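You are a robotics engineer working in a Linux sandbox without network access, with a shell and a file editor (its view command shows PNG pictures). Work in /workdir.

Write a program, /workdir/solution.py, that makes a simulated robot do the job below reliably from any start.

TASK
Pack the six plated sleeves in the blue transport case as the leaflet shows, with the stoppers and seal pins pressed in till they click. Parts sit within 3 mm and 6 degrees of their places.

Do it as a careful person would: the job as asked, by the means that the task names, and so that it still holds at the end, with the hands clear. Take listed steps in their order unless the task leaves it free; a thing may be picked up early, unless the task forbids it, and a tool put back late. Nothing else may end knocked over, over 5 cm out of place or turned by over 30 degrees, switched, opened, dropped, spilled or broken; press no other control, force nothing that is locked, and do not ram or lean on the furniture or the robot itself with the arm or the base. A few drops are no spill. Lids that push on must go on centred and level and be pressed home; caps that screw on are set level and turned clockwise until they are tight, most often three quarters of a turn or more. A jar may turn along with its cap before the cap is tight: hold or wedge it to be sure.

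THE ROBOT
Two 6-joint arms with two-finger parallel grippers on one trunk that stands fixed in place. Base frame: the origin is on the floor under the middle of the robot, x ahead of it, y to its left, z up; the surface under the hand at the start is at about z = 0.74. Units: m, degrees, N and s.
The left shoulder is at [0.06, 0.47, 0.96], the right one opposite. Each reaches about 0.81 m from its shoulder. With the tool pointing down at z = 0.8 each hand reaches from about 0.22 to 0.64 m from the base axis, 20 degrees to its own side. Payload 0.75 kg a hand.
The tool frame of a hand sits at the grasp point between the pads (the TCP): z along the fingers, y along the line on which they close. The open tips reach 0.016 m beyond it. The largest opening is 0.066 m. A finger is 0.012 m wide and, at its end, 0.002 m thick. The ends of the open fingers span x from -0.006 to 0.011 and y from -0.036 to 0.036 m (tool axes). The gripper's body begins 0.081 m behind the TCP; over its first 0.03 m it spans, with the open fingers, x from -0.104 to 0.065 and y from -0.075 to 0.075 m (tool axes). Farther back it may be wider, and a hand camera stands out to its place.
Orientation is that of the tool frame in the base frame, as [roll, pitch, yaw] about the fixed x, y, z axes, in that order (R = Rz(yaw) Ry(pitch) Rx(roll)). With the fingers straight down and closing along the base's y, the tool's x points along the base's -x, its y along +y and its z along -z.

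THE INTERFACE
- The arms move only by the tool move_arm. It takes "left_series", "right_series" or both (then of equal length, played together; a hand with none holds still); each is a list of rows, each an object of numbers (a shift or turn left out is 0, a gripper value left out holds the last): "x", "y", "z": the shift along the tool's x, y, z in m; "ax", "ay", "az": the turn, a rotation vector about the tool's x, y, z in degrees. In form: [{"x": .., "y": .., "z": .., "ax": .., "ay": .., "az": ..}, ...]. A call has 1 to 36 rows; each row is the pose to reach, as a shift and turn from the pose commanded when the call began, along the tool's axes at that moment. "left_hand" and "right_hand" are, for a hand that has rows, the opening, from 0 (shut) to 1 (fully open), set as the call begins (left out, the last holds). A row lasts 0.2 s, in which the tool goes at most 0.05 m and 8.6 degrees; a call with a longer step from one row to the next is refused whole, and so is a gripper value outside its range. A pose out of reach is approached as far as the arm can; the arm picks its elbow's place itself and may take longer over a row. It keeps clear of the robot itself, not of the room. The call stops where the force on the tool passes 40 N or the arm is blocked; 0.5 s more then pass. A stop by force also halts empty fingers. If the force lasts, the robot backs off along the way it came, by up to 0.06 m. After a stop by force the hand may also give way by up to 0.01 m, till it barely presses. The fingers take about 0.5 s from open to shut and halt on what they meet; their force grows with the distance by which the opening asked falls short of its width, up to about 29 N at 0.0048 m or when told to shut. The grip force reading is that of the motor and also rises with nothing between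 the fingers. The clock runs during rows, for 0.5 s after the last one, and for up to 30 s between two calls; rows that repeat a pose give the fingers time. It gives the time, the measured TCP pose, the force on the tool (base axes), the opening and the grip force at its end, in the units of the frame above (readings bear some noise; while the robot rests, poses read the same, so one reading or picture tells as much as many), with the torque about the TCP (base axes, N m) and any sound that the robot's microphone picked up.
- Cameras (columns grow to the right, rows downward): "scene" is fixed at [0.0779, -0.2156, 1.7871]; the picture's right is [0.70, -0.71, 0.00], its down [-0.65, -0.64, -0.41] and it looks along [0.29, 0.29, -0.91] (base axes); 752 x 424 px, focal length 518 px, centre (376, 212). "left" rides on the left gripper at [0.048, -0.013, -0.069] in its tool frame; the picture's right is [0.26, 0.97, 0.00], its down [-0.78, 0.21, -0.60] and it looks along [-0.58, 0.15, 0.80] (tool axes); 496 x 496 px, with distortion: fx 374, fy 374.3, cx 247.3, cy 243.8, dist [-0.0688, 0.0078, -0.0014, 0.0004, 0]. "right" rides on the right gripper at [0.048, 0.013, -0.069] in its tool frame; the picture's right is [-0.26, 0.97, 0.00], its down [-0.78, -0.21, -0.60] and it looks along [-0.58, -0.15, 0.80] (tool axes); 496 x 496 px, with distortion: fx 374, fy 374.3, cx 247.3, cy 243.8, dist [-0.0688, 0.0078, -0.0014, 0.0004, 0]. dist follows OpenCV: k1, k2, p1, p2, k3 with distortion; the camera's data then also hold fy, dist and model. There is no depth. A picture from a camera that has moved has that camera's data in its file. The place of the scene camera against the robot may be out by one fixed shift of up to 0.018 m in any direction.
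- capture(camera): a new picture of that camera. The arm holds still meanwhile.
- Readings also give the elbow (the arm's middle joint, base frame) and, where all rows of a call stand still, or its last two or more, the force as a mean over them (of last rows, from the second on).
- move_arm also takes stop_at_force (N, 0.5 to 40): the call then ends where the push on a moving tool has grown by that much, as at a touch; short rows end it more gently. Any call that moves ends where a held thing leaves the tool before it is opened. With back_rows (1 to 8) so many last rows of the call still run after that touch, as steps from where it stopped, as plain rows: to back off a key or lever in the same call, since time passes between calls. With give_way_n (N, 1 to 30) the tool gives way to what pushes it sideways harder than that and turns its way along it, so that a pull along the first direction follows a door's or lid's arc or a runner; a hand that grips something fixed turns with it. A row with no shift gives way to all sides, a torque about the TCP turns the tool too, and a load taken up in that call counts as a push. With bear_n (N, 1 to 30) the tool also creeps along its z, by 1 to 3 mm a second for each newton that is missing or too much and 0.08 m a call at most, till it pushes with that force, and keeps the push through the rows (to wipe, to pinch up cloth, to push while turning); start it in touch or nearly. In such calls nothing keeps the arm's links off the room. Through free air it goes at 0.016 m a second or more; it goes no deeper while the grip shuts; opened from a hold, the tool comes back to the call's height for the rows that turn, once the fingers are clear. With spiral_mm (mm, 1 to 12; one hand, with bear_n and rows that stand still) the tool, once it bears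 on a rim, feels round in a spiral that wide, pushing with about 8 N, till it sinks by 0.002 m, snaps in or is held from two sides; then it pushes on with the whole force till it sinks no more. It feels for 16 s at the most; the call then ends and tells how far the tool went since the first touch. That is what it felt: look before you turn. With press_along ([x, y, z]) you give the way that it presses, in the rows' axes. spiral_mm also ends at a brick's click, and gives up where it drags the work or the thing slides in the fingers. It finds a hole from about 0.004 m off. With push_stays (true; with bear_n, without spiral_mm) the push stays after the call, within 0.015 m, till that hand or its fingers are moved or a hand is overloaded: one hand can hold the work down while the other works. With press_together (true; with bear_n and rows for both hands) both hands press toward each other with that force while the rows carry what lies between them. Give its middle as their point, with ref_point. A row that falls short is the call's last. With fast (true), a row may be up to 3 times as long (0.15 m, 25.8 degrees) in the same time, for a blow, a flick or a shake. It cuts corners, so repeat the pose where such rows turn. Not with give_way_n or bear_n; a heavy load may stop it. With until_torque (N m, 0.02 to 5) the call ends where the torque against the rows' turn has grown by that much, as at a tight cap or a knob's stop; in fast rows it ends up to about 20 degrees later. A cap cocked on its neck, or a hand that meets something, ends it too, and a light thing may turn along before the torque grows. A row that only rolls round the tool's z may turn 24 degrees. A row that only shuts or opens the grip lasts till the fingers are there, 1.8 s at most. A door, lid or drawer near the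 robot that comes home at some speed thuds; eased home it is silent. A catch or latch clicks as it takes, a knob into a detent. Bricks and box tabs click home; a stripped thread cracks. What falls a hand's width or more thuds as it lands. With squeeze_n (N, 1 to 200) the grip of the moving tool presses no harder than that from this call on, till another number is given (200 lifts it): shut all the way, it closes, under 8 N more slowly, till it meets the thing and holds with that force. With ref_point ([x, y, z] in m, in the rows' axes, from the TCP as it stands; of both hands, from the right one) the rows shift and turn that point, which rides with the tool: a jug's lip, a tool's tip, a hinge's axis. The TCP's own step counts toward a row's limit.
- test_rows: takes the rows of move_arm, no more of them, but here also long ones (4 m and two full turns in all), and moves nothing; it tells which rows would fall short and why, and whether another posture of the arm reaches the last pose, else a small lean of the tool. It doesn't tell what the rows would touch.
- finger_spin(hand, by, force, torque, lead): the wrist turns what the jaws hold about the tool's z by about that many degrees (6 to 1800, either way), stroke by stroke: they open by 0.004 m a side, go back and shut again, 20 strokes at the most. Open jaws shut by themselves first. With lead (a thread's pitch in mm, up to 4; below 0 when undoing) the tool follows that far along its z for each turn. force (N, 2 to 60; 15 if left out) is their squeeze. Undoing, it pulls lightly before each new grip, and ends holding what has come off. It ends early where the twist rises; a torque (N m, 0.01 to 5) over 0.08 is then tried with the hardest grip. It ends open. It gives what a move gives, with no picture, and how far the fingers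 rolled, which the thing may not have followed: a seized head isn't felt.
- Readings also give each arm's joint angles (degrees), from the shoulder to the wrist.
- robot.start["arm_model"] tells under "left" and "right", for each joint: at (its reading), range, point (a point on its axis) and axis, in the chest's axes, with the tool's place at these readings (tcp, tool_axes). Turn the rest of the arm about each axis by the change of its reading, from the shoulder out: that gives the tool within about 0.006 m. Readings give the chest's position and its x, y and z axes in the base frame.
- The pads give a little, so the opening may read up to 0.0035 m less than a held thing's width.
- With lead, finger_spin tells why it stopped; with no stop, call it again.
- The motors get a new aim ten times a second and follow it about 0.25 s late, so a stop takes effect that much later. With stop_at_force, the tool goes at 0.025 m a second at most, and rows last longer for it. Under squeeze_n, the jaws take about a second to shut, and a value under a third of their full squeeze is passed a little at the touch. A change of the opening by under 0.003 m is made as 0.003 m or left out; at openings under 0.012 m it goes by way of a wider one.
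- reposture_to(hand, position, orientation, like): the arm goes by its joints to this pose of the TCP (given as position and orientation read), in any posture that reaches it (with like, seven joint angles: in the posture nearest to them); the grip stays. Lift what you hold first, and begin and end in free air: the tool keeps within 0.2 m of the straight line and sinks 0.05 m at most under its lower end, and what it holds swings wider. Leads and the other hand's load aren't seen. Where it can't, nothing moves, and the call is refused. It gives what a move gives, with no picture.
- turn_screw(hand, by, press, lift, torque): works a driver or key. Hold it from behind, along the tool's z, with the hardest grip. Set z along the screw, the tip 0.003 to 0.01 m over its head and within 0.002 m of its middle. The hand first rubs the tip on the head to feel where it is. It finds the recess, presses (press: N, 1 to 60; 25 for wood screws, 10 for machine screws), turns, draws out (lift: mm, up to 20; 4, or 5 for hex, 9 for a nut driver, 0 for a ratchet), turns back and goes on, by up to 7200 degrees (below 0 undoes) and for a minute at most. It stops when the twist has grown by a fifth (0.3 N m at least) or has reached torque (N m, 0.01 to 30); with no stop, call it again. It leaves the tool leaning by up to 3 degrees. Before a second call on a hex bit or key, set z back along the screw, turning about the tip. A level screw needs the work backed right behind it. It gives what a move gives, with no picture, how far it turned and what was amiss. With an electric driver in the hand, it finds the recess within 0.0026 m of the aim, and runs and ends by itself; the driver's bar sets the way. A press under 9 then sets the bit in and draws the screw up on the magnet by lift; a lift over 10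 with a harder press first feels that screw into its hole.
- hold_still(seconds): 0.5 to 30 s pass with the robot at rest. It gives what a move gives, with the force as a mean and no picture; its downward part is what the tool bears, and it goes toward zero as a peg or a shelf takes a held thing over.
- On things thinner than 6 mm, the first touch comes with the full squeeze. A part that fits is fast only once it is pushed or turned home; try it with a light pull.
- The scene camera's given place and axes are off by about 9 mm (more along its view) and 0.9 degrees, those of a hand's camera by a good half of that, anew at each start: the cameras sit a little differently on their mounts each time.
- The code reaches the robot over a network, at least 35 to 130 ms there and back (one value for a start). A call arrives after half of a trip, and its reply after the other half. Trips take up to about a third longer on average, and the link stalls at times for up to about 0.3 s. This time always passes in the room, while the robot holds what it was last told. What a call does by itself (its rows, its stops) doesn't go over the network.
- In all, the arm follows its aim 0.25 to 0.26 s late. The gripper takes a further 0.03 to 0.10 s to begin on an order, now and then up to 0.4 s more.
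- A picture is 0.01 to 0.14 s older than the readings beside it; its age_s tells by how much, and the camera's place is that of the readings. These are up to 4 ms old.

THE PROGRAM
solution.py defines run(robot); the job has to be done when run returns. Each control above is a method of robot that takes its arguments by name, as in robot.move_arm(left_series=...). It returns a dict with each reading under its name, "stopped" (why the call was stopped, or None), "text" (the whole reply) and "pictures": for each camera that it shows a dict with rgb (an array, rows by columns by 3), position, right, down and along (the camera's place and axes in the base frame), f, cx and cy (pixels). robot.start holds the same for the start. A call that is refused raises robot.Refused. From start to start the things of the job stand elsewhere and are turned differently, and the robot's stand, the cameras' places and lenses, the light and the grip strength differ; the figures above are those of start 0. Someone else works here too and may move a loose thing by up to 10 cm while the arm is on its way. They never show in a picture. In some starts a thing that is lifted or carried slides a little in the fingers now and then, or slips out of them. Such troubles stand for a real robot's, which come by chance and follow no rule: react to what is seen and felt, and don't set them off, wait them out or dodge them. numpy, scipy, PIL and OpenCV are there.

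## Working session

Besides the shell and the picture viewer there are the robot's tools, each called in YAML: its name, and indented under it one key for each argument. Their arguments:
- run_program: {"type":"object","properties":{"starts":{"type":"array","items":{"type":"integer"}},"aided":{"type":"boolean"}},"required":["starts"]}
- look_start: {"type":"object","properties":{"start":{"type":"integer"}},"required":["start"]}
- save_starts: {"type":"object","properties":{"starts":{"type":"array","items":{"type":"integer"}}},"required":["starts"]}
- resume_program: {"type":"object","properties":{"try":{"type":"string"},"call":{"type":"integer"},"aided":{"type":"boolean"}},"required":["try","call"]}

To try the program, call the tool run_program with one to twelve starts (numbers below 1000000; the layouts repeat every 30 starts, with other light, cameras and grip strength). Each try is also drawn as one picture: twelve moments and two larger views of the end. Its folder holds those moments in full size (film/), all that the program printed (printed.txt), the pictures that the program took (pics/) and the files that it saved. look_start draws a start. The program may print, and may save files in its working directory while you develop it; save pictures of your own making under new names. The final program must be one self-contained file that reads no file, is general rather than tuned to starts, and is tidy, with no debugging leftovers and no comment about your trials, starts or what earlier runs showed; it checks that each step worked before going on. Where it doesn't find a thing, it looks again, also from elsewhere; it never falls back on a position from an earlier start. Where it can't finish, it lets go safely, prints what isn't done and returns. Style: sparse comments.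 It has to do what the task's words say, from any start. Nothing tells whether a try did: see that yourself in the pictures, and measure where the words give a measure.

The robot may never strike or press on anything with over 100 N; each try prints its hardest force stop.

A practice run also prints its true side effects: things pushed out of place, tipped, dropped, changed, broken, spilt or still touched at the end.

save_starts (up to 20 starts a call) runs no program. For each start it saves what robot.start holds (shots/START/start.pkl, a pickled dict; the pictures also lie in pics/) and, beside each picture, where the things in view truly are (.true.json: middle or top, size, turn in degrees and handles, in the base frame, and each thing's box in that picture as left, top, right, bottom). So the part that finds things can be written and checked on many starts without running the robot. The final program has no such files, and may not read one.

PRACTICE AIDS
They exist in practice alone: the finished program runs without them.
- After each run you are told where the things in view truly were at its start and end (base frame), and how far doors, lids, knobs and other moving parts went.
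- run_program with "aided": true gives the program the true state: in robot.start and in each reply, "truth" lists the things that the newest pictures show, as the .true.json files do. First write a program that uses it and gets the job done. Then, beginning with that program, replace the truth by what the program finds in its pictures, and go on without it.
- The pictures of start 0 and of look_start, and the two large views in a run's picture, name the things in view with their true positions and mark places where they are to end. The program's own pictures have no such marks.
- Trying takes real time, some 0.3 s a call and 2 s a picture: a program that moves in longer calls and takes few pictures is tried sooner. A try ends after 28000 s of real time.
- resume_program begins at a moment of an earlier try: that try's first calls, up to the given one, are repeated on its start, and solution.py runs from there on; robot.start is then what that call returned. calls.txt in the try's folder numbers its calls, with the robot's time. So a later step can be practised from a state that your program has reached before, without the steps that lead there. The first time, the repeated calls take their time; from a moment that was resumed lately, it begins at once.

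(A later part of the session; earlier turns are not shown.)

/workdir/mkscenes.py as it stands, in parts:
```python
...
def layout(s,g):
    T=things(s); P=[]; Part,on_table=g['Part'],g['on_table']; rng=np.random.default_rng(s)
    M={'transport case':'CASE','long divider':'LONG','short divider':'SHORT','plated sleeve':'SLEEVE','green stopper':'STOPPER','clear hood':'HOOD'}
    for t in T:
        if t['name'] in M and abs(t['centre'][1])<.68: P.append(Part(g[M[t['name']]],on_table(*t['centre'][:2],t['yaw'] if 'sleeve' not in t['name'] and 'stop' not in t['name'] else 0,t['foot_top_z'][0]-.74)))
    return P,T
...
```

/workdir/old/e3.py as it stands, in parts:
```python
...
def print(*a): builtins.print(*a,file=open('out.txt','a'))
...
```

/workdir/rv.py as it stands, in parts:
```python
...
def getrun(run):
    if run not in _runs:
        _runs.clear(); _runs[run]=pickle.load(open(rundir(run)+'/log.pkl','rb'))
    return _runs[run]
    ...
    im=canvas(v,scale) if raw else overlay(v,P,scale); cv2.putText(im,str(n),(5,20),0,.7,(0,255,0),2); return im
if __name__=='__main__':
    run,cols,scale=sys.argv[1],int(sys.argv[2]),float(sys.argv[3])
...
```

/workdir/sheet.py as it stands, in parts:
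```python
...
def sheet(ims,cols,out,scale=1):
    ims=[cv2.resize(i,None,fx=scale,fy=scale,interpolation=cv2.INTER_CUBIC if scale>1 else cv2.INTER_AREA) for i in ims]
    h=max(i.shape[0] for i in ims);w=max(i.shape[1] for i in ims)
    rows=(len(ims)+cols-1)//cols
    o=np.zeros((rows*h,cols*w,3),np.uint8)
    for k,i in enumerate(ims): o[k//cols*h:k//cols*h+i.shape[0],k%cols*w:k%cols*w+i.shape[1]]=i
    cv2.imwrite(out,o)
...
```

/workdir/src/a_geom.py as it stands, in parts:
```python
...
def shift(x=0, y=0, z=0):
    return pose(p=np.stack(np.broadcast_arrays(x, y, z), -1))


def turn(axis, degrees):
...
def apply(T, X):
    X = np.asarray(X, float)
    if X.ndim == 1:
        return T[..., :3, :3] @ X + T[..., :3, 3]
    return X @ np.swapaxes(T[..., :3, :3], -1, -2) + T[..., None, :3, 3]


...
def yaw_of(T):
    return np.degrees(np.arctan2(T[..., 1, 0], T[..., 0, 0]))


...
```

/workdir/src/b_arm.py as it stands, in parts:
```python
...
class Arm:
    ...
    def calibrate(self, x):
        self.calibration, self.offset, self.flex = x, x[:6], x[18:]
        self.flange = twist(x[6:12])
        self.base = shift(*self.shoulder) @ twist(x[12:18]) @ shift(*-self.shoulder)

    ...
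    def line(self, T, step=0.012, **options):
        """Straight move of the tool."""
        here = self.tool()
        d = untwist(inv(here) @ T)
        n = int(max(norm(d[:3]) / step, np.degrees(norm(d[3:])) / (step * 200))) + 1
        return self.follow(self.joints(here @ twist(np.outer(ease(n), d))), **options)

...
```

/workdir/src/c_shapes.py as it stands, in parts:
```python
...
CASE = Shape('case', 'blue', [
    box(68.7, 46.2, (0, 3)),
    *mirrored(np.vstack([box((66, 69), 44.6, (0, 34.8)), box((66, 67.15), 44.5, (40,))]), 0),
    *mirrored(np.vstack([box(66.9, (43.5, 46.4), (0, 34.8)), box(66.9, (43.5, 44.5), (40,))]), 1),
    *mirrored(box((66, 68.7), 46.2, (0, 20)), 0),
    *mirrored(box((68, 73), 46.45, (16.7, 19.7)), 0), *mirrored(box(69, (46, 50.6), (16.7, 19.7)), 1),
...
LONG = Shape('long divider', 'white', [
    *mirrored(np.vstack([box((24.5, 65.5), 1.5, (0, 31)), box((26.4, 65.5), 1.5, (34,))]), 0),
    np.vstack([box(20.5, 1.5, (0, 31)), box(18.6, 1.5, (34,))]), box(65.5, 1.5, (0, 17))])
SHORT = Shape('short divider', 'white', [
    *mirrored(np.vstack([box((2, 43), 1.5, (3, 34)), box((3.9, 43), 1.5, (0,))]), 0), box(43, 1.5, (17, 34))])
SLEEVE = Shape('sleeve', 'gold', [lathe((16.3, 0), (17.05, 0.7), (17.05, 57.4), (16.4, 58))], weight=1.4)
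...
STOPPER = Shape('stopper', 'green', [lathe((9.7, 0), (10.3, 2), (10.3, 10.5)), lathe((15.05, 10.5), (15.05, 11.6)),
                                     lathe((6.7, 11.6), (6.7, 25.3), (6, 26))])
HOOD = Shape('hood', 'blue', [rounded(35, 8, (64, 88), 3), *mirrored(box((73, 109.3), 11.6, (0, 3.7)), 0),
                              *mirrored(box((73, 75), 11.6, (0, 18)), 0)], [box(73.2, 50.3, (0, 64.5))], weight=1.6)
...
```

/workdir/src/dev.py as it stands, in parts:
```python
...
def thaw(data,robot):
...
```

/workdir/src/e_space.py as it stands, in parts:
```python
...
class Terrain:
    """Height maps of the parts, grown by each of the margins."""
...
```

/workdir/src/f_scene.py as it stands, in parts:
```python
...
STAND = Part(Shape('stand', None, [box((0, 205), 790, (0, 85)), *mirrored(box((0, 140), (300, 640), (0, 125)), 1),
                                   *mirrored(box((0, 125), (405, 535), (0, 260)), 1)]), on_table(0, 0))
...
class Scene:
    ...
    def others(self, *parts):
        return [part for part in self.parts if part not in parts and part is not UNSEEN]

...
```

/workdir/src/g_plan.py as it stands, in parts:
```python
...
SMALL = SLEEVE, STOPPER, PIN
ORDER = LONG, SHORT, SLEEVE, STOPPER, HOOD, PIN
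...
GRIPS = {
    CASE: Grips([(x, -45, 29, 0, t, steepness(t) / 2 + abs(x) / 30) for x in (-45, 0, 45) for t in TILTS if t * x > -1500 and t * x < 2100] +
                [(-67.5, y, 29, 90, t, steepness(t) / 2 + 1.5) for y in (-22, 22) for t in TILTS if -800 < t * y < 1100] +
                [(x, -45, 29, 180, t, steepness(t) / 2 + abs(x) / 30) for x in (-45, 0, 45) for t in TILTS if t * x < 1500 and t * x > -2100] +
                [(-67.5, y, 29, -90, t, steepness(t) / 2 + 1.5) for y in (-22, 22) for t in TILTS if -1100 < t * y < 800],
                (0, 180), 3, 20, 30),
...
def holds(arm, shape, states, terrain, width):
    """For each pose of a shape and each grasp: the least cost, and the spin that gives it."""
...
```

View /workdir/runs/023_start4/film.png

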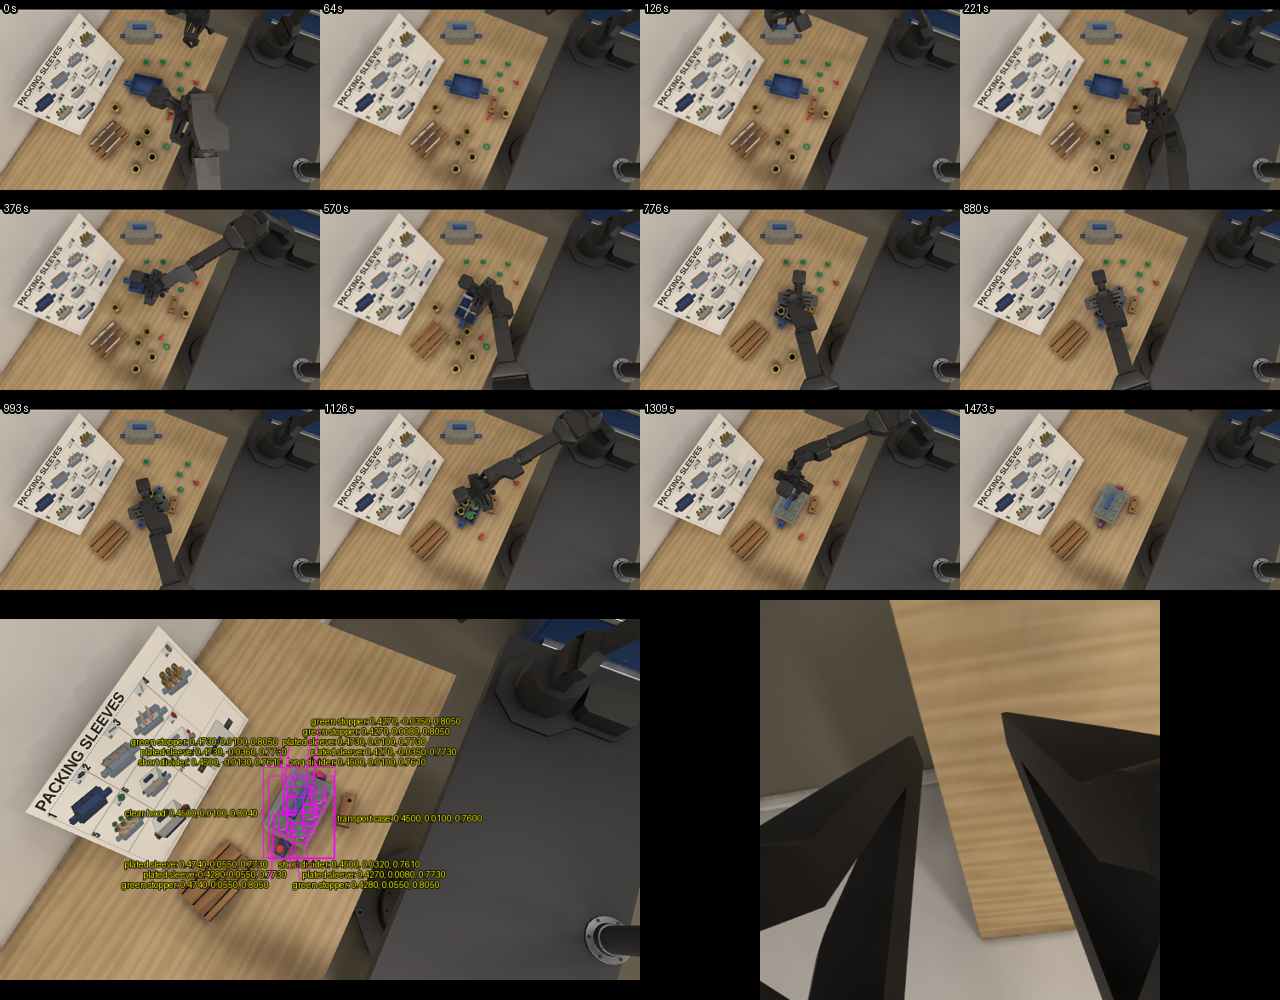

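```bash
cd /workdir && awk '/== call 8[01][0-9].*pin/,/Traceback/' runs/023_start2/out.txt | cut -c1-150 | head -40; echo; awk '/== call [0-9]*.*hood/,/Traceback/' runs/023_start12/out.txt | grep -v lower | cut -c1-150 | head -70; grep -h workload runs/023_start{7,9,12}/out.txt
```

```text
== call 814 t 1401.5 real 1538 seal pin
   right [ 0.37 -0.07  0.78] goal 0 cost 5.8 grasp [ 1.1  0.  24. ] tilt 50
   in hand 817 seal pin [(43, 61), (48, 60), (52, 61)] [-0.1  0.   0.  -0.   0.1  0.1] w 0.0165
   measure 817 case 63 146 [ 1.3  0.7  0.5 -0.   0.1  0.9] sd [0.37 0.46 0.43]
   off [-1.1 -1.8 -3.3 -0.   0.4 -0.1]
    settle 2 [ 0.3   0.25 -0.14  0.9   0.03  0.17]
    lower [ 0.37  1.57 14.81] Fz 2.9
    lower [ 0.3   1.54 13.32] Fz 5.7
    lower [ 0.53  1.64 13.33] Fz 5.8
   HOP seal pin 0 15.3
   in hand 824 seal pin [(43, 61), (46, 59), (50, 61)] [-0.   0.   0.1 -0.   0.1  0. ] w 0.0165
   measure 824 case 40 124 [ 1.1  1.1  0.3 -0.1  0.1  1.1] sd [1.   2.18 1.18]
== call 824 t 1420.2 real 1575 seal pin
TROUBLE 824 lost sight of the case
== call 825 t 1423.6 real 1581 lost
   [call 855] None ['heard: thud, thud']
Traceback (most recent call last):

== call 707 t 1205.8 real 1276 hood
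  workload 8.195550826913147 ['seal pin']
== call 707 t 1205.8 real 1277 hood
   right [ 0.55 -0.15  0.78] goal None cost 10.0 grasp [ 0.   0.  70.4] tilt 20
   measure 710 hood 94 109 [ 0.3  1.1 -0.7 -0.1 -0.   0.1] sd [0.32 0.47 0.48]
   measure 712 hood 109 109 [-0.3 -0.4 -0.7  0.1 -0.4  0. ] sd [0.2  0.5  0.46]
    settle 3 [ 0.28  0.91 -3.92  0.59 -0.51  0.1 ]
    settle 2 [ 0.14  0.63  0.1  -0.1   0.06  0.1 ]
   gripped 0.0153 [ 0.6  0.  -0.   0.1 -0.1  0.1] q [ 30.43  46.79  64.84  14.06  53.54 -57.58]
   in hand 722 hood [(75, 101), (83, 102), (83, 102)] [ 0.4 -0.  -0.3 -0.2 -0.7 -0.1] w 0.0153
== call 722 t 1238.0 real 1306 hood
   right [ 0.55 -0.15  0.81] goal None cost 9.4 grasp [ 0.   0.  70.4] tilt 20
   in hand 724 hood [(81, 101), (81, 101), (79, 101)] [ 0.  -0.  -0.2 -0.1  0.1  0.1] w 0.0153
   off [ 2.  -0.4  2.5  0.  -0.3 -0.2]
    bring [ 0.5  0.3 -0.5 -0.1 -0.2  0. ] Fz 0.1
    settle 0 [ 0.34 -0.41 -0.52 -0.21  0.08 -0.04]
== call 729 t 1251.7 real 1321 hood
   left [ 0.42 -0.06  0.78] goal 0 cost 5.4 grasp [ 0. -0. 71.] tilt 30
   measure 732 case 33 47 [ 0.5 -0.1 -0.2 -0.  -0.1  0. ] sd [0.65 1.1  0.93]
   measure 734 hood 88 105 [ 1.3  1.4 -0.3 -0.1  0.   0. ] sd [0.47 0.48 0.38]
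   measure 736 hood 98 108 [-1.   0.9 -0.  -0.1 -0.1  0. ] sd [0.22 0.45 0.39]
    settle 3 [-0.17 -0.49 -2.14 -0.25 -0.34 -0.17]
    settle 3 [ 0.08 -0.09  1.17 -0.08 -0.15 -0.16]
   gripped 0.0153 [ 0.6 -0.4  1.   0.   0.1 -0.4] q [-49.8   49.57  62.3  -22.5   44.27  40.78]
   in hand 746 hood [(64, 74), (65, 75), (65, 75)] [-0.1  0.   0.  -0.   0.1  0.1] w 0.0153
== call 746 t 1288.9 real 1352 hood
   left [ 0.42 -0.06  0.81] goal 0 cost 4.8 grasp [ 0. -0. 71.] tilt 30
   in hand 748 hood [(49, 62), (51, 63), (51, 64)] [-0.1 -0.   0.  -0.1 -0.1  0. ] w 0.0153
   off [ 0.5 -1.5  1.5 -0.5 -0.   0. ]
    settle 4 [-0.15  0.19 -2.36 -0.42  0.57  0.35]
    settle 2 [-0.17  0.25 -1.44 -0.1  -0.03 -0.33]
   measure 777 case 40 40 [ 0.5 -1.8 -0.1  0.  -0.   0.2] sd [0.56 1.78 1.06]
   measure 777 hood 38 38 [-0.6  0.4 -0.4  0.  -0.   0.2] sd [0.53 1.81 1.07]
   SEAT [-0.7 -0.2 19.6 -0.  -0.  -0.1]
   TRUE clear hood [ 1.  1. 44.] 0.0 [0.76, 0.848]
== call 778 t 1329.0 real 1401 seal pin
  workload 7.309369070382271 ['seal pin']
== call 778 t 1329.0 real 1402 seal pin
   left [ 0.34 -0.02  0.75] goal 1 cost 7.8 grasp [ 1.3  0.  24. ] tilt 60
   measure 781 seal pin 54 55 [4.9 2.9 0.1 0.  0.  0.5] sd [0.18 0.16 0.95]
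   measure 783 seal pin 67 67 [-0.2  0.  -0.2  0.   0.  -0. ] sd [0.16 0.16 0.82]
    settle 3 [ 0.43 -1.46 -4.75 -0.29 -0.35 -0.08]
    settle 1 [ 0.18  0.5  -0.95 -0.25  0.26  0.72]
   gripped 0.0164 [ 0.5  0.7 -0.5 -0.3 -0.2  0.6] q [ -53.89   41.77   92.58  -34.92   23.16 -126.43]
   in hand 792 seal pin [(56, 56), (56, 56), (56, 56)] [ 0.  -0.   0.   0.1  0.1 -0.2] w 0.0164
== call 792 t 1354.1 real 1422 seal pin
   left [ 0.34 -0.02  0.78] goal 1 cost 6.4 grasp [ 1.3  0.  24. ] tilt 60
   in hand 795 seal pin [(49, 56), (49, 56), (48, 56)] [ 0.  -0.   0.1  0.1 -0.  -0.1] w 0.0164
   measure 795 case 165 196 [-0.6  1.4  0.  -0.2  0.  -0.6] sd [0.2  0.3  0.32]
   off [ 0.1  0.3 -0.4  0.1  0.4 -0.2]
    settle 5 [ 0.27  0.69  0.39 -1.09  0.41 -0.06]
   HOP seal pin 0 11.4
   [call 807] None ['heard: snap']
    press 16 [ -0.61   0.05 -10.78] F [-2.9 -0.9 16.5] 1
   measure 811 case 106 131 [ 0.   0.1 -0.1 -0.1  0.1  0.2] sd [0.73 0.36 0.29]
   measure 811 seal pin 48 49 [0.4 0.6 0.6 0.  0.1 0. ] sd [0.1  0.99 0.3 ]
   SEAT [ 97.4   0.2   9.3  -0.   -0.1 170.6]
== call 812 t 1386.2 real 1476 seal pin
Traceback (most recent call last):
```

```bash
cd /workdir && cat > map.py <<'EOF'
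# top view of a scene
from rv import *
def topview(S,scale=1100,text=''):
    im=np.full((int(.7*scale),int(1.3*scale),3),235,np.uint8)
    uv=lambda P:np.c_[(.65-P[:,1])*scale,(.88-P[:,0])*scale].astype(np.int32)
    for x in np.arange(.2,.9,.1): cv2.line(im,*map(tuple,uv(np.array([[x,.65],[x,-.65]])).tolist()),(205,205,205)); cv2.putText(im,'%.1f'%x,(0,int((.88-x)*scale)),0,.4,(0,0,0))
    for y in np.arange(-.6,.61,.1): cv2.line(im,*map(tuple,uv(np.array([[.18,y],[.88,y]])).tolist()),(205,205,205)); cv2.putText(im,'%.1f'%y,(int((.65-y)*scale),im.shape[0]-3),0,.4,(0,0,0))
    col={'blue':(200,80,30),'gold':(0,170,210),'green':(40,160,40),'red':(30,30,220),'brown':(40,70,120),'white':(120,120,120)}
    for p in S.others():
        for s in p.shape.solids+p.shape.plain: cv2.polylines(im,[cv2.convexHull(uv(apply(p.pose,s)))],True,col[p.shape.colour],1)
    cv2.putText(im,text,(40,20),0,.7,(0,0,0),2); return im
def last(run): M=getrun(run)['marks']; return thaw(M[max(M)],None)
if __name__=='__main__':
    sheet([topview(last(r),700,r) for r in sys.argv[1:]],2,'v/a.png',1)
EOF
python3 map.py 23_7 23_9 23_12 23_2
```

```text
(no output)
```

View /workdir/v/a.png

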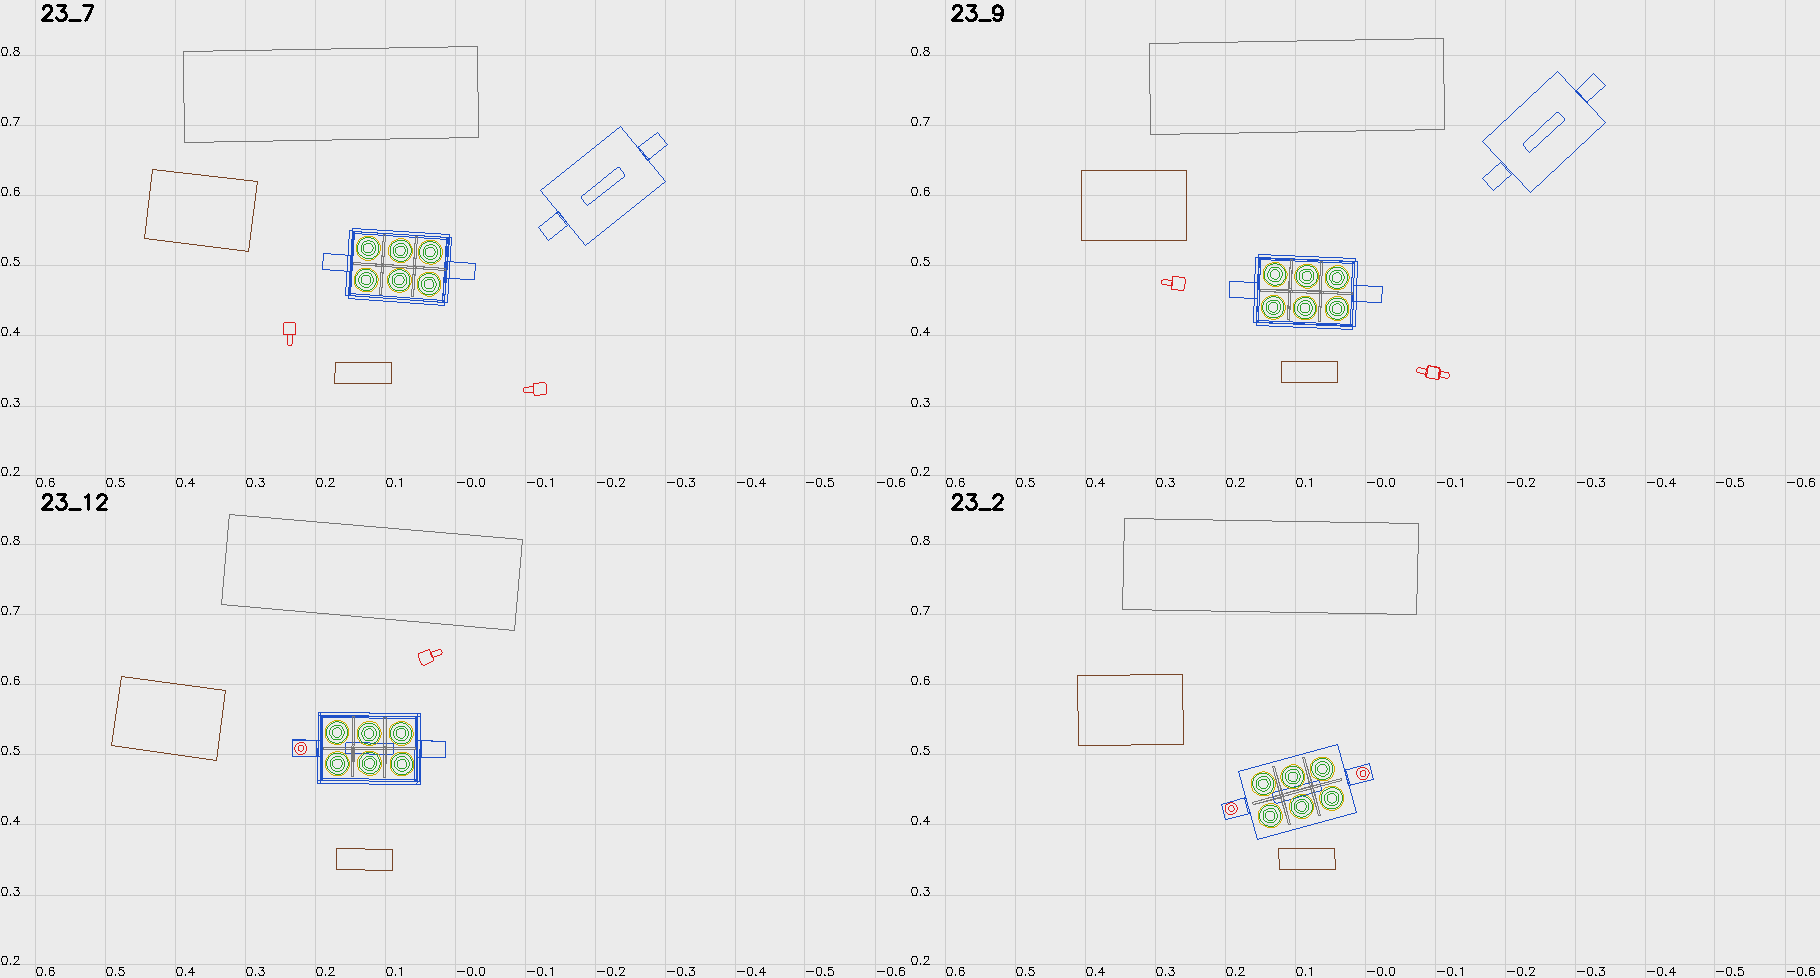

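```bash
cd /workdir && cat > t22.py <<'EOF'
from map import *
import rv,mkscenes
S=last('23_7'); arms=S.arms
for a in arms: a.calibrate(np.zeros(21))
for s in range(30):
    P,T=mkscenes.layout(s,vars(rv)); out=[]
    for p in P:
        if p.shape in(HOOD,LONG,SHORT,CASE,SLEEVE,STOPPER):
            ter=Terrain([STAND]+[q for q in P if q is not p and (q.shape not in ORDER or p.shape is CASE or ORDER.index(q.shape)>ORDER.index(p.shape))])
            sk=np.arange(-60,61,5)*(p.shape not in SMALL); c=p.centre
            if p.shape in SMALL: sk=sk[:1]
            st=shift(*c)@turn('z',sk)@shift(*-c)@p.pose
            cost=np.min([(holds(a,p.shape,st,ter,GRIPS[p.shape].opening)[0]+GRIPS[p.shape].cost).min(1) for a in arms],0)
            c0=cost[sk==0][0]
            if c0>5: out.append('%s(%.2f %.2f %d) %.1f %s'%(p.shape.name,*c[:2],yaw_of(p.pose),c0,[(int(k),round(float(x),1)) for k,x in sorted(zip(sk,cost),key=lambda z:abs(z[0])) if x<99][:6]))
    if out: print(s,*out,sep='\n   ')
EOF
python3 t22.py
```

```text
2
   stopper(0.66 0.08 0) 5.1 [(0, 5.1)]
6
   long divider(0.66 0.22 -95) inf [(15, 5.3), (20, 4.6), (25, 3.5), (30, 3.0), (35, 2.6), (40, 2.4)]
7
   hood(0.61 -0.21 -52) 7.7 [(0, 7.7), (5, 4.5), (10, 3.3), (15, 2.5), (20, 2.0), (25, 1.6)]
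9
   hood(0.69 -0.26 -47) inf [(10, 7.2), (15, 5.1), (20, 3.9), (25, 3.1), (30, 2.5), (35, 2.1)]
10
   long divider(0.69 0.31 -96) inf [(30, 5.2), (35, 4.0), (40, 3.7), (-45, 6.4), (45, 3.1), (-50, 5.0)]
   short divider(0.66 0.31 -96) inf [(10, 5.1), (15, 3.6), (20, 2.6), (25, 2.0), (-30, 4.5), (30, 1.6)]
   hood(0.68 -0.12 90) inf [(-20, 6.4), (-25, 5.2), (-30, 4.2), (-35, 3.5), (-40, 3.1), (-45, 2.7)]
16
   hood(0.67 -0.20 -96) inf [(-5, 6.9), (-10, 4.9), (-15, 3.8), (-20, 3.0), (-25, 2.5), (-30, 2.1)]
18
   sleeve(0.77 0.26 0) 5.2 [(0, 5.2)]
19
   stopper(0.62 -0.01 0) inf []
23
   long divider(0.62 0.22 -101) inf [(5, 4.8), (10, 3.8), (15, 3.0), (20, 2.4), (25, 2.0), (-30, 5.5)]
26
   stopper(0.63 -0.00 0) inf []
   stopper(0.64 -0.06 0) inf []
28
   long divider(0.61 0.05 -86) inf [(5, 5.1), (10, 4.3), (15, 3.8), (20, 4.5), (25, 4.4), (30, 3.9)]
```

```bash
cd /workdir && ls && wc -l src/*.py && cat mk.sh st.sh && cat src/a_geom.py src/b_arm.py
```

```text
__pycache__
calib.pkl
devtools.py
ed.py
hull.npy
jt.py
lagfit.py
lay.py
load.py
map.py
mk.sh
mkscenes.py
mon.sh
mon.txt
old
pics
runs
rv.py
sheet.py
shots
solution.py
src
st.sh
start0
t10.py
t12.py
t13.py
t14.py
t15.py
t16.py
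t17.py
t18.py
t19.py
t20.py
t21.py
t22.py
v
  105 src/a_geom.py
  237 src/b_arm.py
  100 src/c_shapes.py
  292 src/d_vision.py
   78 src/dev.py
    5 src/e10.py
   16 src/e11.py
   21 src/e12.py
   77 src/e_space.py
  237 src/f_scene.py
  133 src/g_plan.py
  208 src/h_work.py
  187 src/i_job.py
 1696 total
#!/bin/bash
# mk.sh [experiment [run call]]
cd /workdir/src; cat [a-z]_*.py ${1:+dev.py $1.py} > ../solution.py
if [ -n "$1" ]; then python3 - "$2" "$3" >> ../solution.py <<'PY'
import sys,glob,pickle,base64
if sys.argv[1]:
    a,*b=sys.argv[1].split('_')
    m=pickle.load(open(glob.glob('/workdir/runs/%03d_*%s'%(int(a),'start'+b[0] if b else ''))[0]+'/log.pkl','rb'))['marks']; n=int(sys.argv[2])
    print('RESUME=(%d,%r)'%(n,base64.b64encode(pickle.dumps(m[n],2)).decode()))
else: print('RESUME=None')
PY
fi
python3 -m py_compile ../solution.py
#!/usr/bin/env python3
import sys,glob,re,itertools
for d in sorted(glob.glob('/workdir/runs/%03d_*'%int(sys.argv[1])),key=lambda d:int(d.split('start')[1])):
    L=open(d+'/out.txt').read().split('\n'); print('--',d.split('/')[-1],'snaps',sum('heard: snap' in l for l in L),[l[:22] for l in L if l.startswith('end')])
    L=[l.strip()[:120] for l in L if re.search(r'TROUBLE|found|left the tool|passed its|blocked|better|thud|^[A-Za-z]*Error|PRINT|AUDIT',l)]
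    for k,g in itertools.groupby(L,lambda l:re.sub(r'TROUBLE \d+','',l)):
        g=list(g); print('  ',g[0],'x%d'%len(g) if len(g)>1 else '')
"""Packs the plated sleeves into the transport case, step by step as the leaflet shows."""
import functools
import heapq

import cv2
import numpy as np
from scipy.optimize import least_squares
from scipy.spatial import ConvexHull
from scipy.spatial.transform import Rotation

TABLE = 0.74
MM = 0.001
norm = np.linalg.norm


class Trouble(Exception):
    """A step could not be done."""


class Lost(Trouble):
    """A part is not where it was thought to be."""

    def __init__(self, part):
        super().__init__(f'lost sight of the {part.shape.name}')
        self.part = part


# ---------------------------------------------------------------- geometry

def pose(R=np.eye(3), p=(0, 0, 0)):
    R, p = np.asarray(R, float), np.asarray(p, float)
    T = np.zeros(np.broadcast_shapes(R.shape[:-2], p.shape[:-1]) + (4, 4))
    T[..., :3, :3], T[..., :3, 3], T[..., 3, 3] = R, p, 1
    return T


def shift(x=0, y=0, z=0):
    return pose(p=np.stack(np.broadcast_arrays(x, y, z), -1))


def turn(axis, degrees):
    a = np.radians(degrees)
    i, j = {'x': (1, 2), 'y': (2, 0), 'z': (0, 1)}[axis]
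    T = np.tile(np.eye(4), np.shape(a) + (1, 1))
    T[..., i, i] = T[..., j, j] = np.cos(a)
    T[..., j, i], T[..., i, j] = np.sin(a), -np.sin(a)
    return T


def inv(T):
    R = np.swapaxes(T[..., :3, :3], -1, -2)
    return pose(R, -(R @ T[..., :3, 3:])[..., 0])


def apply(T, X):
    X = np.asarray(X, float)
    if X.ndim == 1:
        return T[..., :3, :3] @ X + T[..., :3, 3]
    return X @ np.swapaxes(T[..., :3, :3], -1, -2) + T[..., None, :3, 3]


def twist(x):
    x = np.asarray(x, float)
    return pose(Rotation.from_rotvec(x[..., 3:]).as_matrix(), x[..., :3])


def untwist(T):
    return np.concatenate([T[..., :3, 3], Rotation.from_matrix(T[..., :3, :3]).as_rotvec()], -1)


def adjoint(T):
    A = np.kron(np.eye(2), T[:3, :3])
    A[:3, 3:] = np.cross(T[:3, 3], T[:3, :3].T).T
    return A


def spread(mm, degrees):
    """Covariance of a pose from its standard deviations."""
    return np.diag(np.r_[np.broadcast_to(mm, 3) * MM, np.radians(np.broadcast_to(degrees, 3))] ** 2)


def on_table(x, y, yaw=0, z=0):
    return shift(x, y, TABLE + z) @ turn('z', yaw)


def yaw_of(T):
    return np.degrees(np.arctan2(T[..., 1, 0], T[..., 0, 0]))


def lean_of(T):
    return np.degrees(np.arccos(np.clip(T[..., 2, 2], -1, 1)))


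def wrap(degrees, period=360):
    return (degrees + period / 2) % period - period / 2


def grid(*axes):
    return [a.ravel() for a in np.meshgrid(*axes, indexing='ij')]


def aim(azimuth, tilt):
    """Tool pointing down, then swung by tilt towards azimuth, its camera behind."""
    return turn('z', azimuth) @ turn('y', 180 - np.asarray(tilt, float))


# ---------------------------------------------------------------- arms

LIMITS = np.array([[-170, 170], [-60, 68], [20, 160], [-105, 105], [14, 122], [-170, 170]], float)
STIFFNESS = np.array([1.5, 4.0, 4.0, 0.86, 1.6, 0.4])
FRICTION = np.array([0.11, 0.69, 0.28, 0.07, 0.07, 0.03])
OPENING, SHUT = 0.066, 0.0008


class Arm:
    """Kinematics, calibration and friction-compensated motion of one arm."""

    def __init__(self, robot, side):
        self.robot, self.side = robot, side
        self.sign = 1 if side == 'left' else -1
        model = robot.start['arm_model'][side]
        points = np.array(model['point'])
        self.shoulder = points[1] + robot.start['chest position']
        upper = points[3] - points[1]
        self.upper = norm(upper)
        self.crank = np.degrees(np.arctan2(norm(upper[:2]), upper[2])) - model['at'][1]
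        self.fore, self.hand = norm(points[5] - points[3]), norm(points[5] - model['tcp'])
        self.note(robot.start)
        self.mount = inv(self.fk(self.q)) @ camera_pose(robot.start['pictures'][side])
        self.calibrate(np.zeros(21))
        self.lag = np.array([-FRICTION, FRICTION])
        self.load, self.grasp, self.choice = None, None, None
        self.woods, self.parked, self.snaps = [], False, 0
        self.command, self.in_step = self.q + self.droop(self.q), False

    def calibrate(self, x):
        self.calibration, self.offset, self.flex = x, x[:6], x[18:]
        self.flange = twist(x[6:12])
        self.base = shift(*self.shoulder) @ twist(x[12:18]) @ shift(*-self.shoulder)

    def frames(self, q):
        q = np.moveaxis(np.asarray(q, float), -1, 0)
        f1 = shift(*self.shoulder) @ turn('z', q[0])
        f2 = f1 @ turn('y', q[1] + self.crank)
        f3 = f2 @ shift(z=self.upper) @ turn('y', q[2] - self.crank - 90)
        f4 = f3 @ shift(self.fore) @ turn('x', q[3])
        f5 = f4 @ turn('y', q[4])
        return f1, f2, f3, f4, f5, f5 @ turn('x', q[5]) @ shift(self.hand) @ turn('y', 90)

    def fk(self, q):
        return self.frames(q)[5]

    def ik(self, T):
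        w = T[..., :3, 3] - self.hand * T[..., :3, 2] - self.shoulder
        r, d = norm(w[..., :2], axis=-1), norm(w, axis=-1)
        a, b = self.upper, self.fore
        bend = np.arccos(np.clip((d * d - a * a - b * b) / (2 * a * b), -1, 1))
        rise = np.arctan2(r, w[..., 2]) - np.arctan2(b * np.sin(bend), a + b * np.cos(bend))
        q1, q2, q3 = np.degrees([np.arctan2(w[..., 1], w[..., 0]), rise, bend])
        q2, q3 = q2 - self.crank, q3 + self.crank
        W = inv(turn('z', q1) @ turn('y', q2 + q3 - 90)) @ T @ turn('y', -90)
        wrist = np.degrees([np.arctan2(W[..., 1, 0], -W[..., 2, 0]), np.arccos(np.clip(W[..., 0, 0], -1, 1)),
                            np.arctan2(W[..., 0, 1], W[..., 0, 2])])
        return np.stack([q1, q2, q3, *wrist], -1)

    def sag(self, q):
        error = np.zeros(np.shape(q)) + self.offset
        pitch = np.radians(np.cumsum(np.asarray(q)[..., [1, 2, 4]], -1))
        error[..., [1, 2, 4]] += self.flex * (np.sin(pitch) - [0.5, 0.9, 0.2])
        return error

    def tool(self, q=None):
        q = self.q if q is None else q
        return self.base @ self.fk(q + self.sag(q)) @ self.flange

    def joints(self, T):
        q = self.ik(inv(self.base) @ T @ inv(self.flange))
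        return q - self.sag(q - self.offset)

    def within_reach(self, T):
        """Joint angles for poses, drawn towards the shoulder where they lie too far."""
        wrist = T[..., :3, 3] - self.hand * T[..., :3, 2] - self.shoulder
        limit = np.sqrt(np.maximum((self.upper + self.fore - 0.0025) ** 2 - wrist[..., 2] ** 2, 0))
        excess = np.maximum(1 - limit / norm(wrist[..., :2], axis=-1), 0)
        return np.clip(self.joints(shift(-wrist[..., 0] * excess, -wrist[..., 1] * excess) @ T), *LIMITS.T)

    def jacobian(self, q, point):
        """Motion of a point of the tool, in m and rad per rad."""
        frames = self.frames(q)
        axes = np.array([f[:3, k] for f, k in zip(frames, (2, 1, 1, 0, 1, 2))])
        at = apply(frames[5], point)
        return np.vstack([np.cross(axes, at - np.array([f[:3, 3] for f in frames])).T, axes.T])

    @staticmethod
    def slack(q):
        return np.minimum(q - LIMITS[:, 0], LIMITS[:, 1] - q).min(-1)

    def note(self, reply):
        get = lambda name: reply[f'{self.side}_{name}']
        R = Rotation.from_euler('xyz', get('orientation'), degrees=True).as_matrix()
        self.q = self.ik(pose(R, get('position')))
        self.width, self.force = get('grip_width'), np.array(get('ft_force'))

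    def droop(self, q):
        """The lead that the joints need to bear the arm and its load."""
        weight = self.load.shape.weight if self.load else 0
        own = np.array([0, -0.41 - 1.2 * np.sin(np.radians(q[1] + self.crank)), -0.44, 0, -0.09, -0.12])
        return own + weight * self.jacobian(q, (0, 0, 0))[2] / STIFFNESS

    def sync(self):
        """Gives the controller an absolute aim, so that its relative rows are known exactly."""
        T = self.fk(self.command)
        try:
            reply = self.robot.reposture_to(hand=self.side, position=T[:3, 3].tolist(), like=np.insert(self.command, 2, 0).tolist(),
                                            orientation=Rotation.from_matrix(T[:3, :3]).as_euler('xyz', degrees=True).tolist())
        except self.robot.Refused:
            return
        self.note(reply)
        self.in_step = not reply['stopped']

    def send(self, commands, width=None, **options):
        """Plays commanded joint angles as rows; tells whether all of them ran."""
        rows, last = [], self.command
        for q in commands:
            fine = self.fk(np.linspace(last, q, 9))
            step = 8 * norm(untwist(inv(fine[:-1]) @ fine[1:]).reshape(8, 2, 3), axis=2).max(0)
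            n = int(max(step[0] / 0.046, np.degrees(step[1]) / 8, abs(q - last).max() / 12)) + 1
            rows += list(np.linspace(last, q, n + 1)[1:])
            last = q
        if width is not None:
            options[f'{self.side}_hand'] = float(np.clip(width / OPENING, 0, 1))
        while rows:
            steps = untwist(inv(self.fk(self.command)) @ self.fk(rows[:36]))
            steps[:, 3:] = np.degrees(steps[:, 3:])
            n = max(1, int(np.cumprod(norm(steps[:, 3:], axis=1) < 150).sum()))
            series = [dict(zip(('x', 'y', 'z', 'ax', 'ay', 'az'), s.tolist())) for s in steps[:n]]
            reply = self.robot.move_arm(**{f'{self.side}_series': series}, **options)
            self.note(reply)
            self.snaps += 'snap' in reply['text']
            self.command, rows = rows[n - 1], rows[n:]
            short = reply['stopped'] or 'out of reach' in reply['text']
            if short:
                self.command, self.in_step = self.q if reply['stopped'] else self.q + self.droop(self.q), False
            if self.load and (self.width < SHUT or 'left the tool' in reply['text']):
                part, self.load = self.load, None
                part.pose = self.tool() @ self.grasp
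                raise Lost(part)
            if short:
                return False
        return True

    def follow(self, path, learn=True, wiggle=True, **options):
        """Runs through joint angles, leading each joint by its friction lag."""
        before, last, lead = self.q, self.q, self.command - self.q - self.droop(self.q)
        commands, way = [], np.zeros(6)
        for q in path:
            moves = abs(q - last) > 0.03
            way = np.where(moves, np.sign(q - last), way)
            lead = np.where(moves, np.where(way > 0, self.lag[1], self.lag[0]), lead)
            last = np.where(moves, q, last)
            commands.append(last + lead + self.droop(last))
        # A slight roll before the end makes the controller take even the smallest step.
        done = self.send(commands[:-1] + [commands[-1] + [0, 0, 0, 0, 0, 1.2 * wiggle]] + commands[-1:] * 2, **options)
        if done and learn:
            miss = np.where(way != 0, last - self.q, 0)
            slid = (way * (self.q - before) > 0.08) | (abs(last - before) > 1) | (way * miss > 0)
            self.lag += np.clip(miss * slid, -0.5, 0.5) * np.where([way < 0, way > 0], 0.4, 0.15)
        return done

    def line(self, T, step=0.012, **options):
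        """Straight move of the tool."""
        here = self.tool()
        d = untwist(inv(here) @ T)
        n = int(max(norm(d[:3]) / step, np.degrees(norm(d[3:])) / (step * 200))) + 1
        return self.follow(self.joints(here @ twist(np.outer(ease(n), d))), **options)

    def settle(self, T, point, mm=(0.45, 0.45, 1.2), degrees=0.8, tries=10):
        """Nudges the joints till a point of the tool and its turn are where T has them."""
        scale = np.r_[np.array(mm) * MM, np.radians(np.broadcast_to(degrees, 3))]
        for k in range(tries):
            here = self.tool()
            error = np.r_[apply(T, point) - apply(here, point), untwist(T @ inv(here))[3:]] / scale
            if abs(error).max() < 1 + 0.12 * k:
                break
            J = self.jacobian(self.q, point) * np.radians(1) / scale[:, None]
            cost = np.array([8, 12, 8, 1, 1, 1.]) ** 2 / max(1, abs(error).max() / 2) ** 2
            dq = np.linalg.solve(J.T @ J + np.diag(cost), J.T @ error)
            idle = abs(dq) < [0.05, 0.08, 0.06, 0.04, 0.04, 0.1]
            dq = np.linalg.solve(J.T @ J + np.diag(cost + idle * 1e6), J.T @ error)
            if not self.follow([self.q + dq]):
                break
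        dbg('    settle', k, error * scale * [1e3, 1e3, 1e3, 57, 57, 57])

    def height(self, T, point):
        return (apply(self.tool(), point) - apply(T, point))[2]

    def lower(self, T, point, step=0.004, force=5.5):
        """Comes down on a pose by short steps, so that any touch is light; gives the height left."""
        left, stalls, trim = self.height(T, point), 0, np.zeros(6)
        while left > MM and stalls < (1 if self.force[2] > force else 4):
            wanted = min(step, left)
            q = self.joints(shift(z=left - wanted) @ T)
            self.follow([q + trim], learn=False, wiggle=False)
            trim += 0.45 * (q - self.q)
            left, before = self.height(T, point), left
            stalls = stalls + 1 if before - left < 0.25 * wanted else 0
            dbg('    lower', (apply(self.tool(), point) - apply(T, point)) * 1e3, 'Fz', self.force[2])
        return left

    def press(self, point, depth):
        """Pushes a point of the tool straight down, harder step by step, till something snaps."""
        start, snaps, trim = self.tool(), self.snaps, np.zeros(6)
        for force in np.arange(4, 36, 3):
            moved = apply(self.tool(), point) - apply(start, point)
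            if self.snaps > snaps or norm(moved[:2]) > 0.004 or moved[2] < -depth:
                break
            wanted = self.joints(shift(z=moved[2]) @ start)
            trim += 0.7 * (wanted - self.q)
            load = -force * self.jacobian(self.q, point)[2] / STIFFNESS
            lead = self.droop(self.q) + self.lag.mean(0) + np.clip(load * 4, -1, 1) * (self.lag[1] - self.lag[0]) / 2
            if not self.send([np.clip(wanted + lead + load + trim, *LIMITS.T)] * 2):
                break
        dbg('    press', force, (apply(self.tool(), point) - apply(start, point)) * 1e3, 'F', self.force, self.snaps - snaps)
        self.send(np.linspace(self.command, self.q + self.droop(self.q) + self.lag.mean(0), 5)[1:])
        return self.snaps > snaps

    def grip(self, width, **options):
        return self.send([self.command] * 2, width, **options)


def ease(n):
    """n or a few more fractions that rise gently from 0 to 1."""
    if n < 3:
        return np.arange(1, n + 1) / n
    speed = np.cumsum(np.r_[0.35, 0.7, np.ones(n - 1), 0.7, 0.35, 0.12])
    return speed / speed[-1]


def camera_pose(picture):
    axes = np.array([picture['right'], picture['down'], picture['along']]).T
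    return pose(Rotation.from_matrix(axes).as_matrix(), picture['position'])
```

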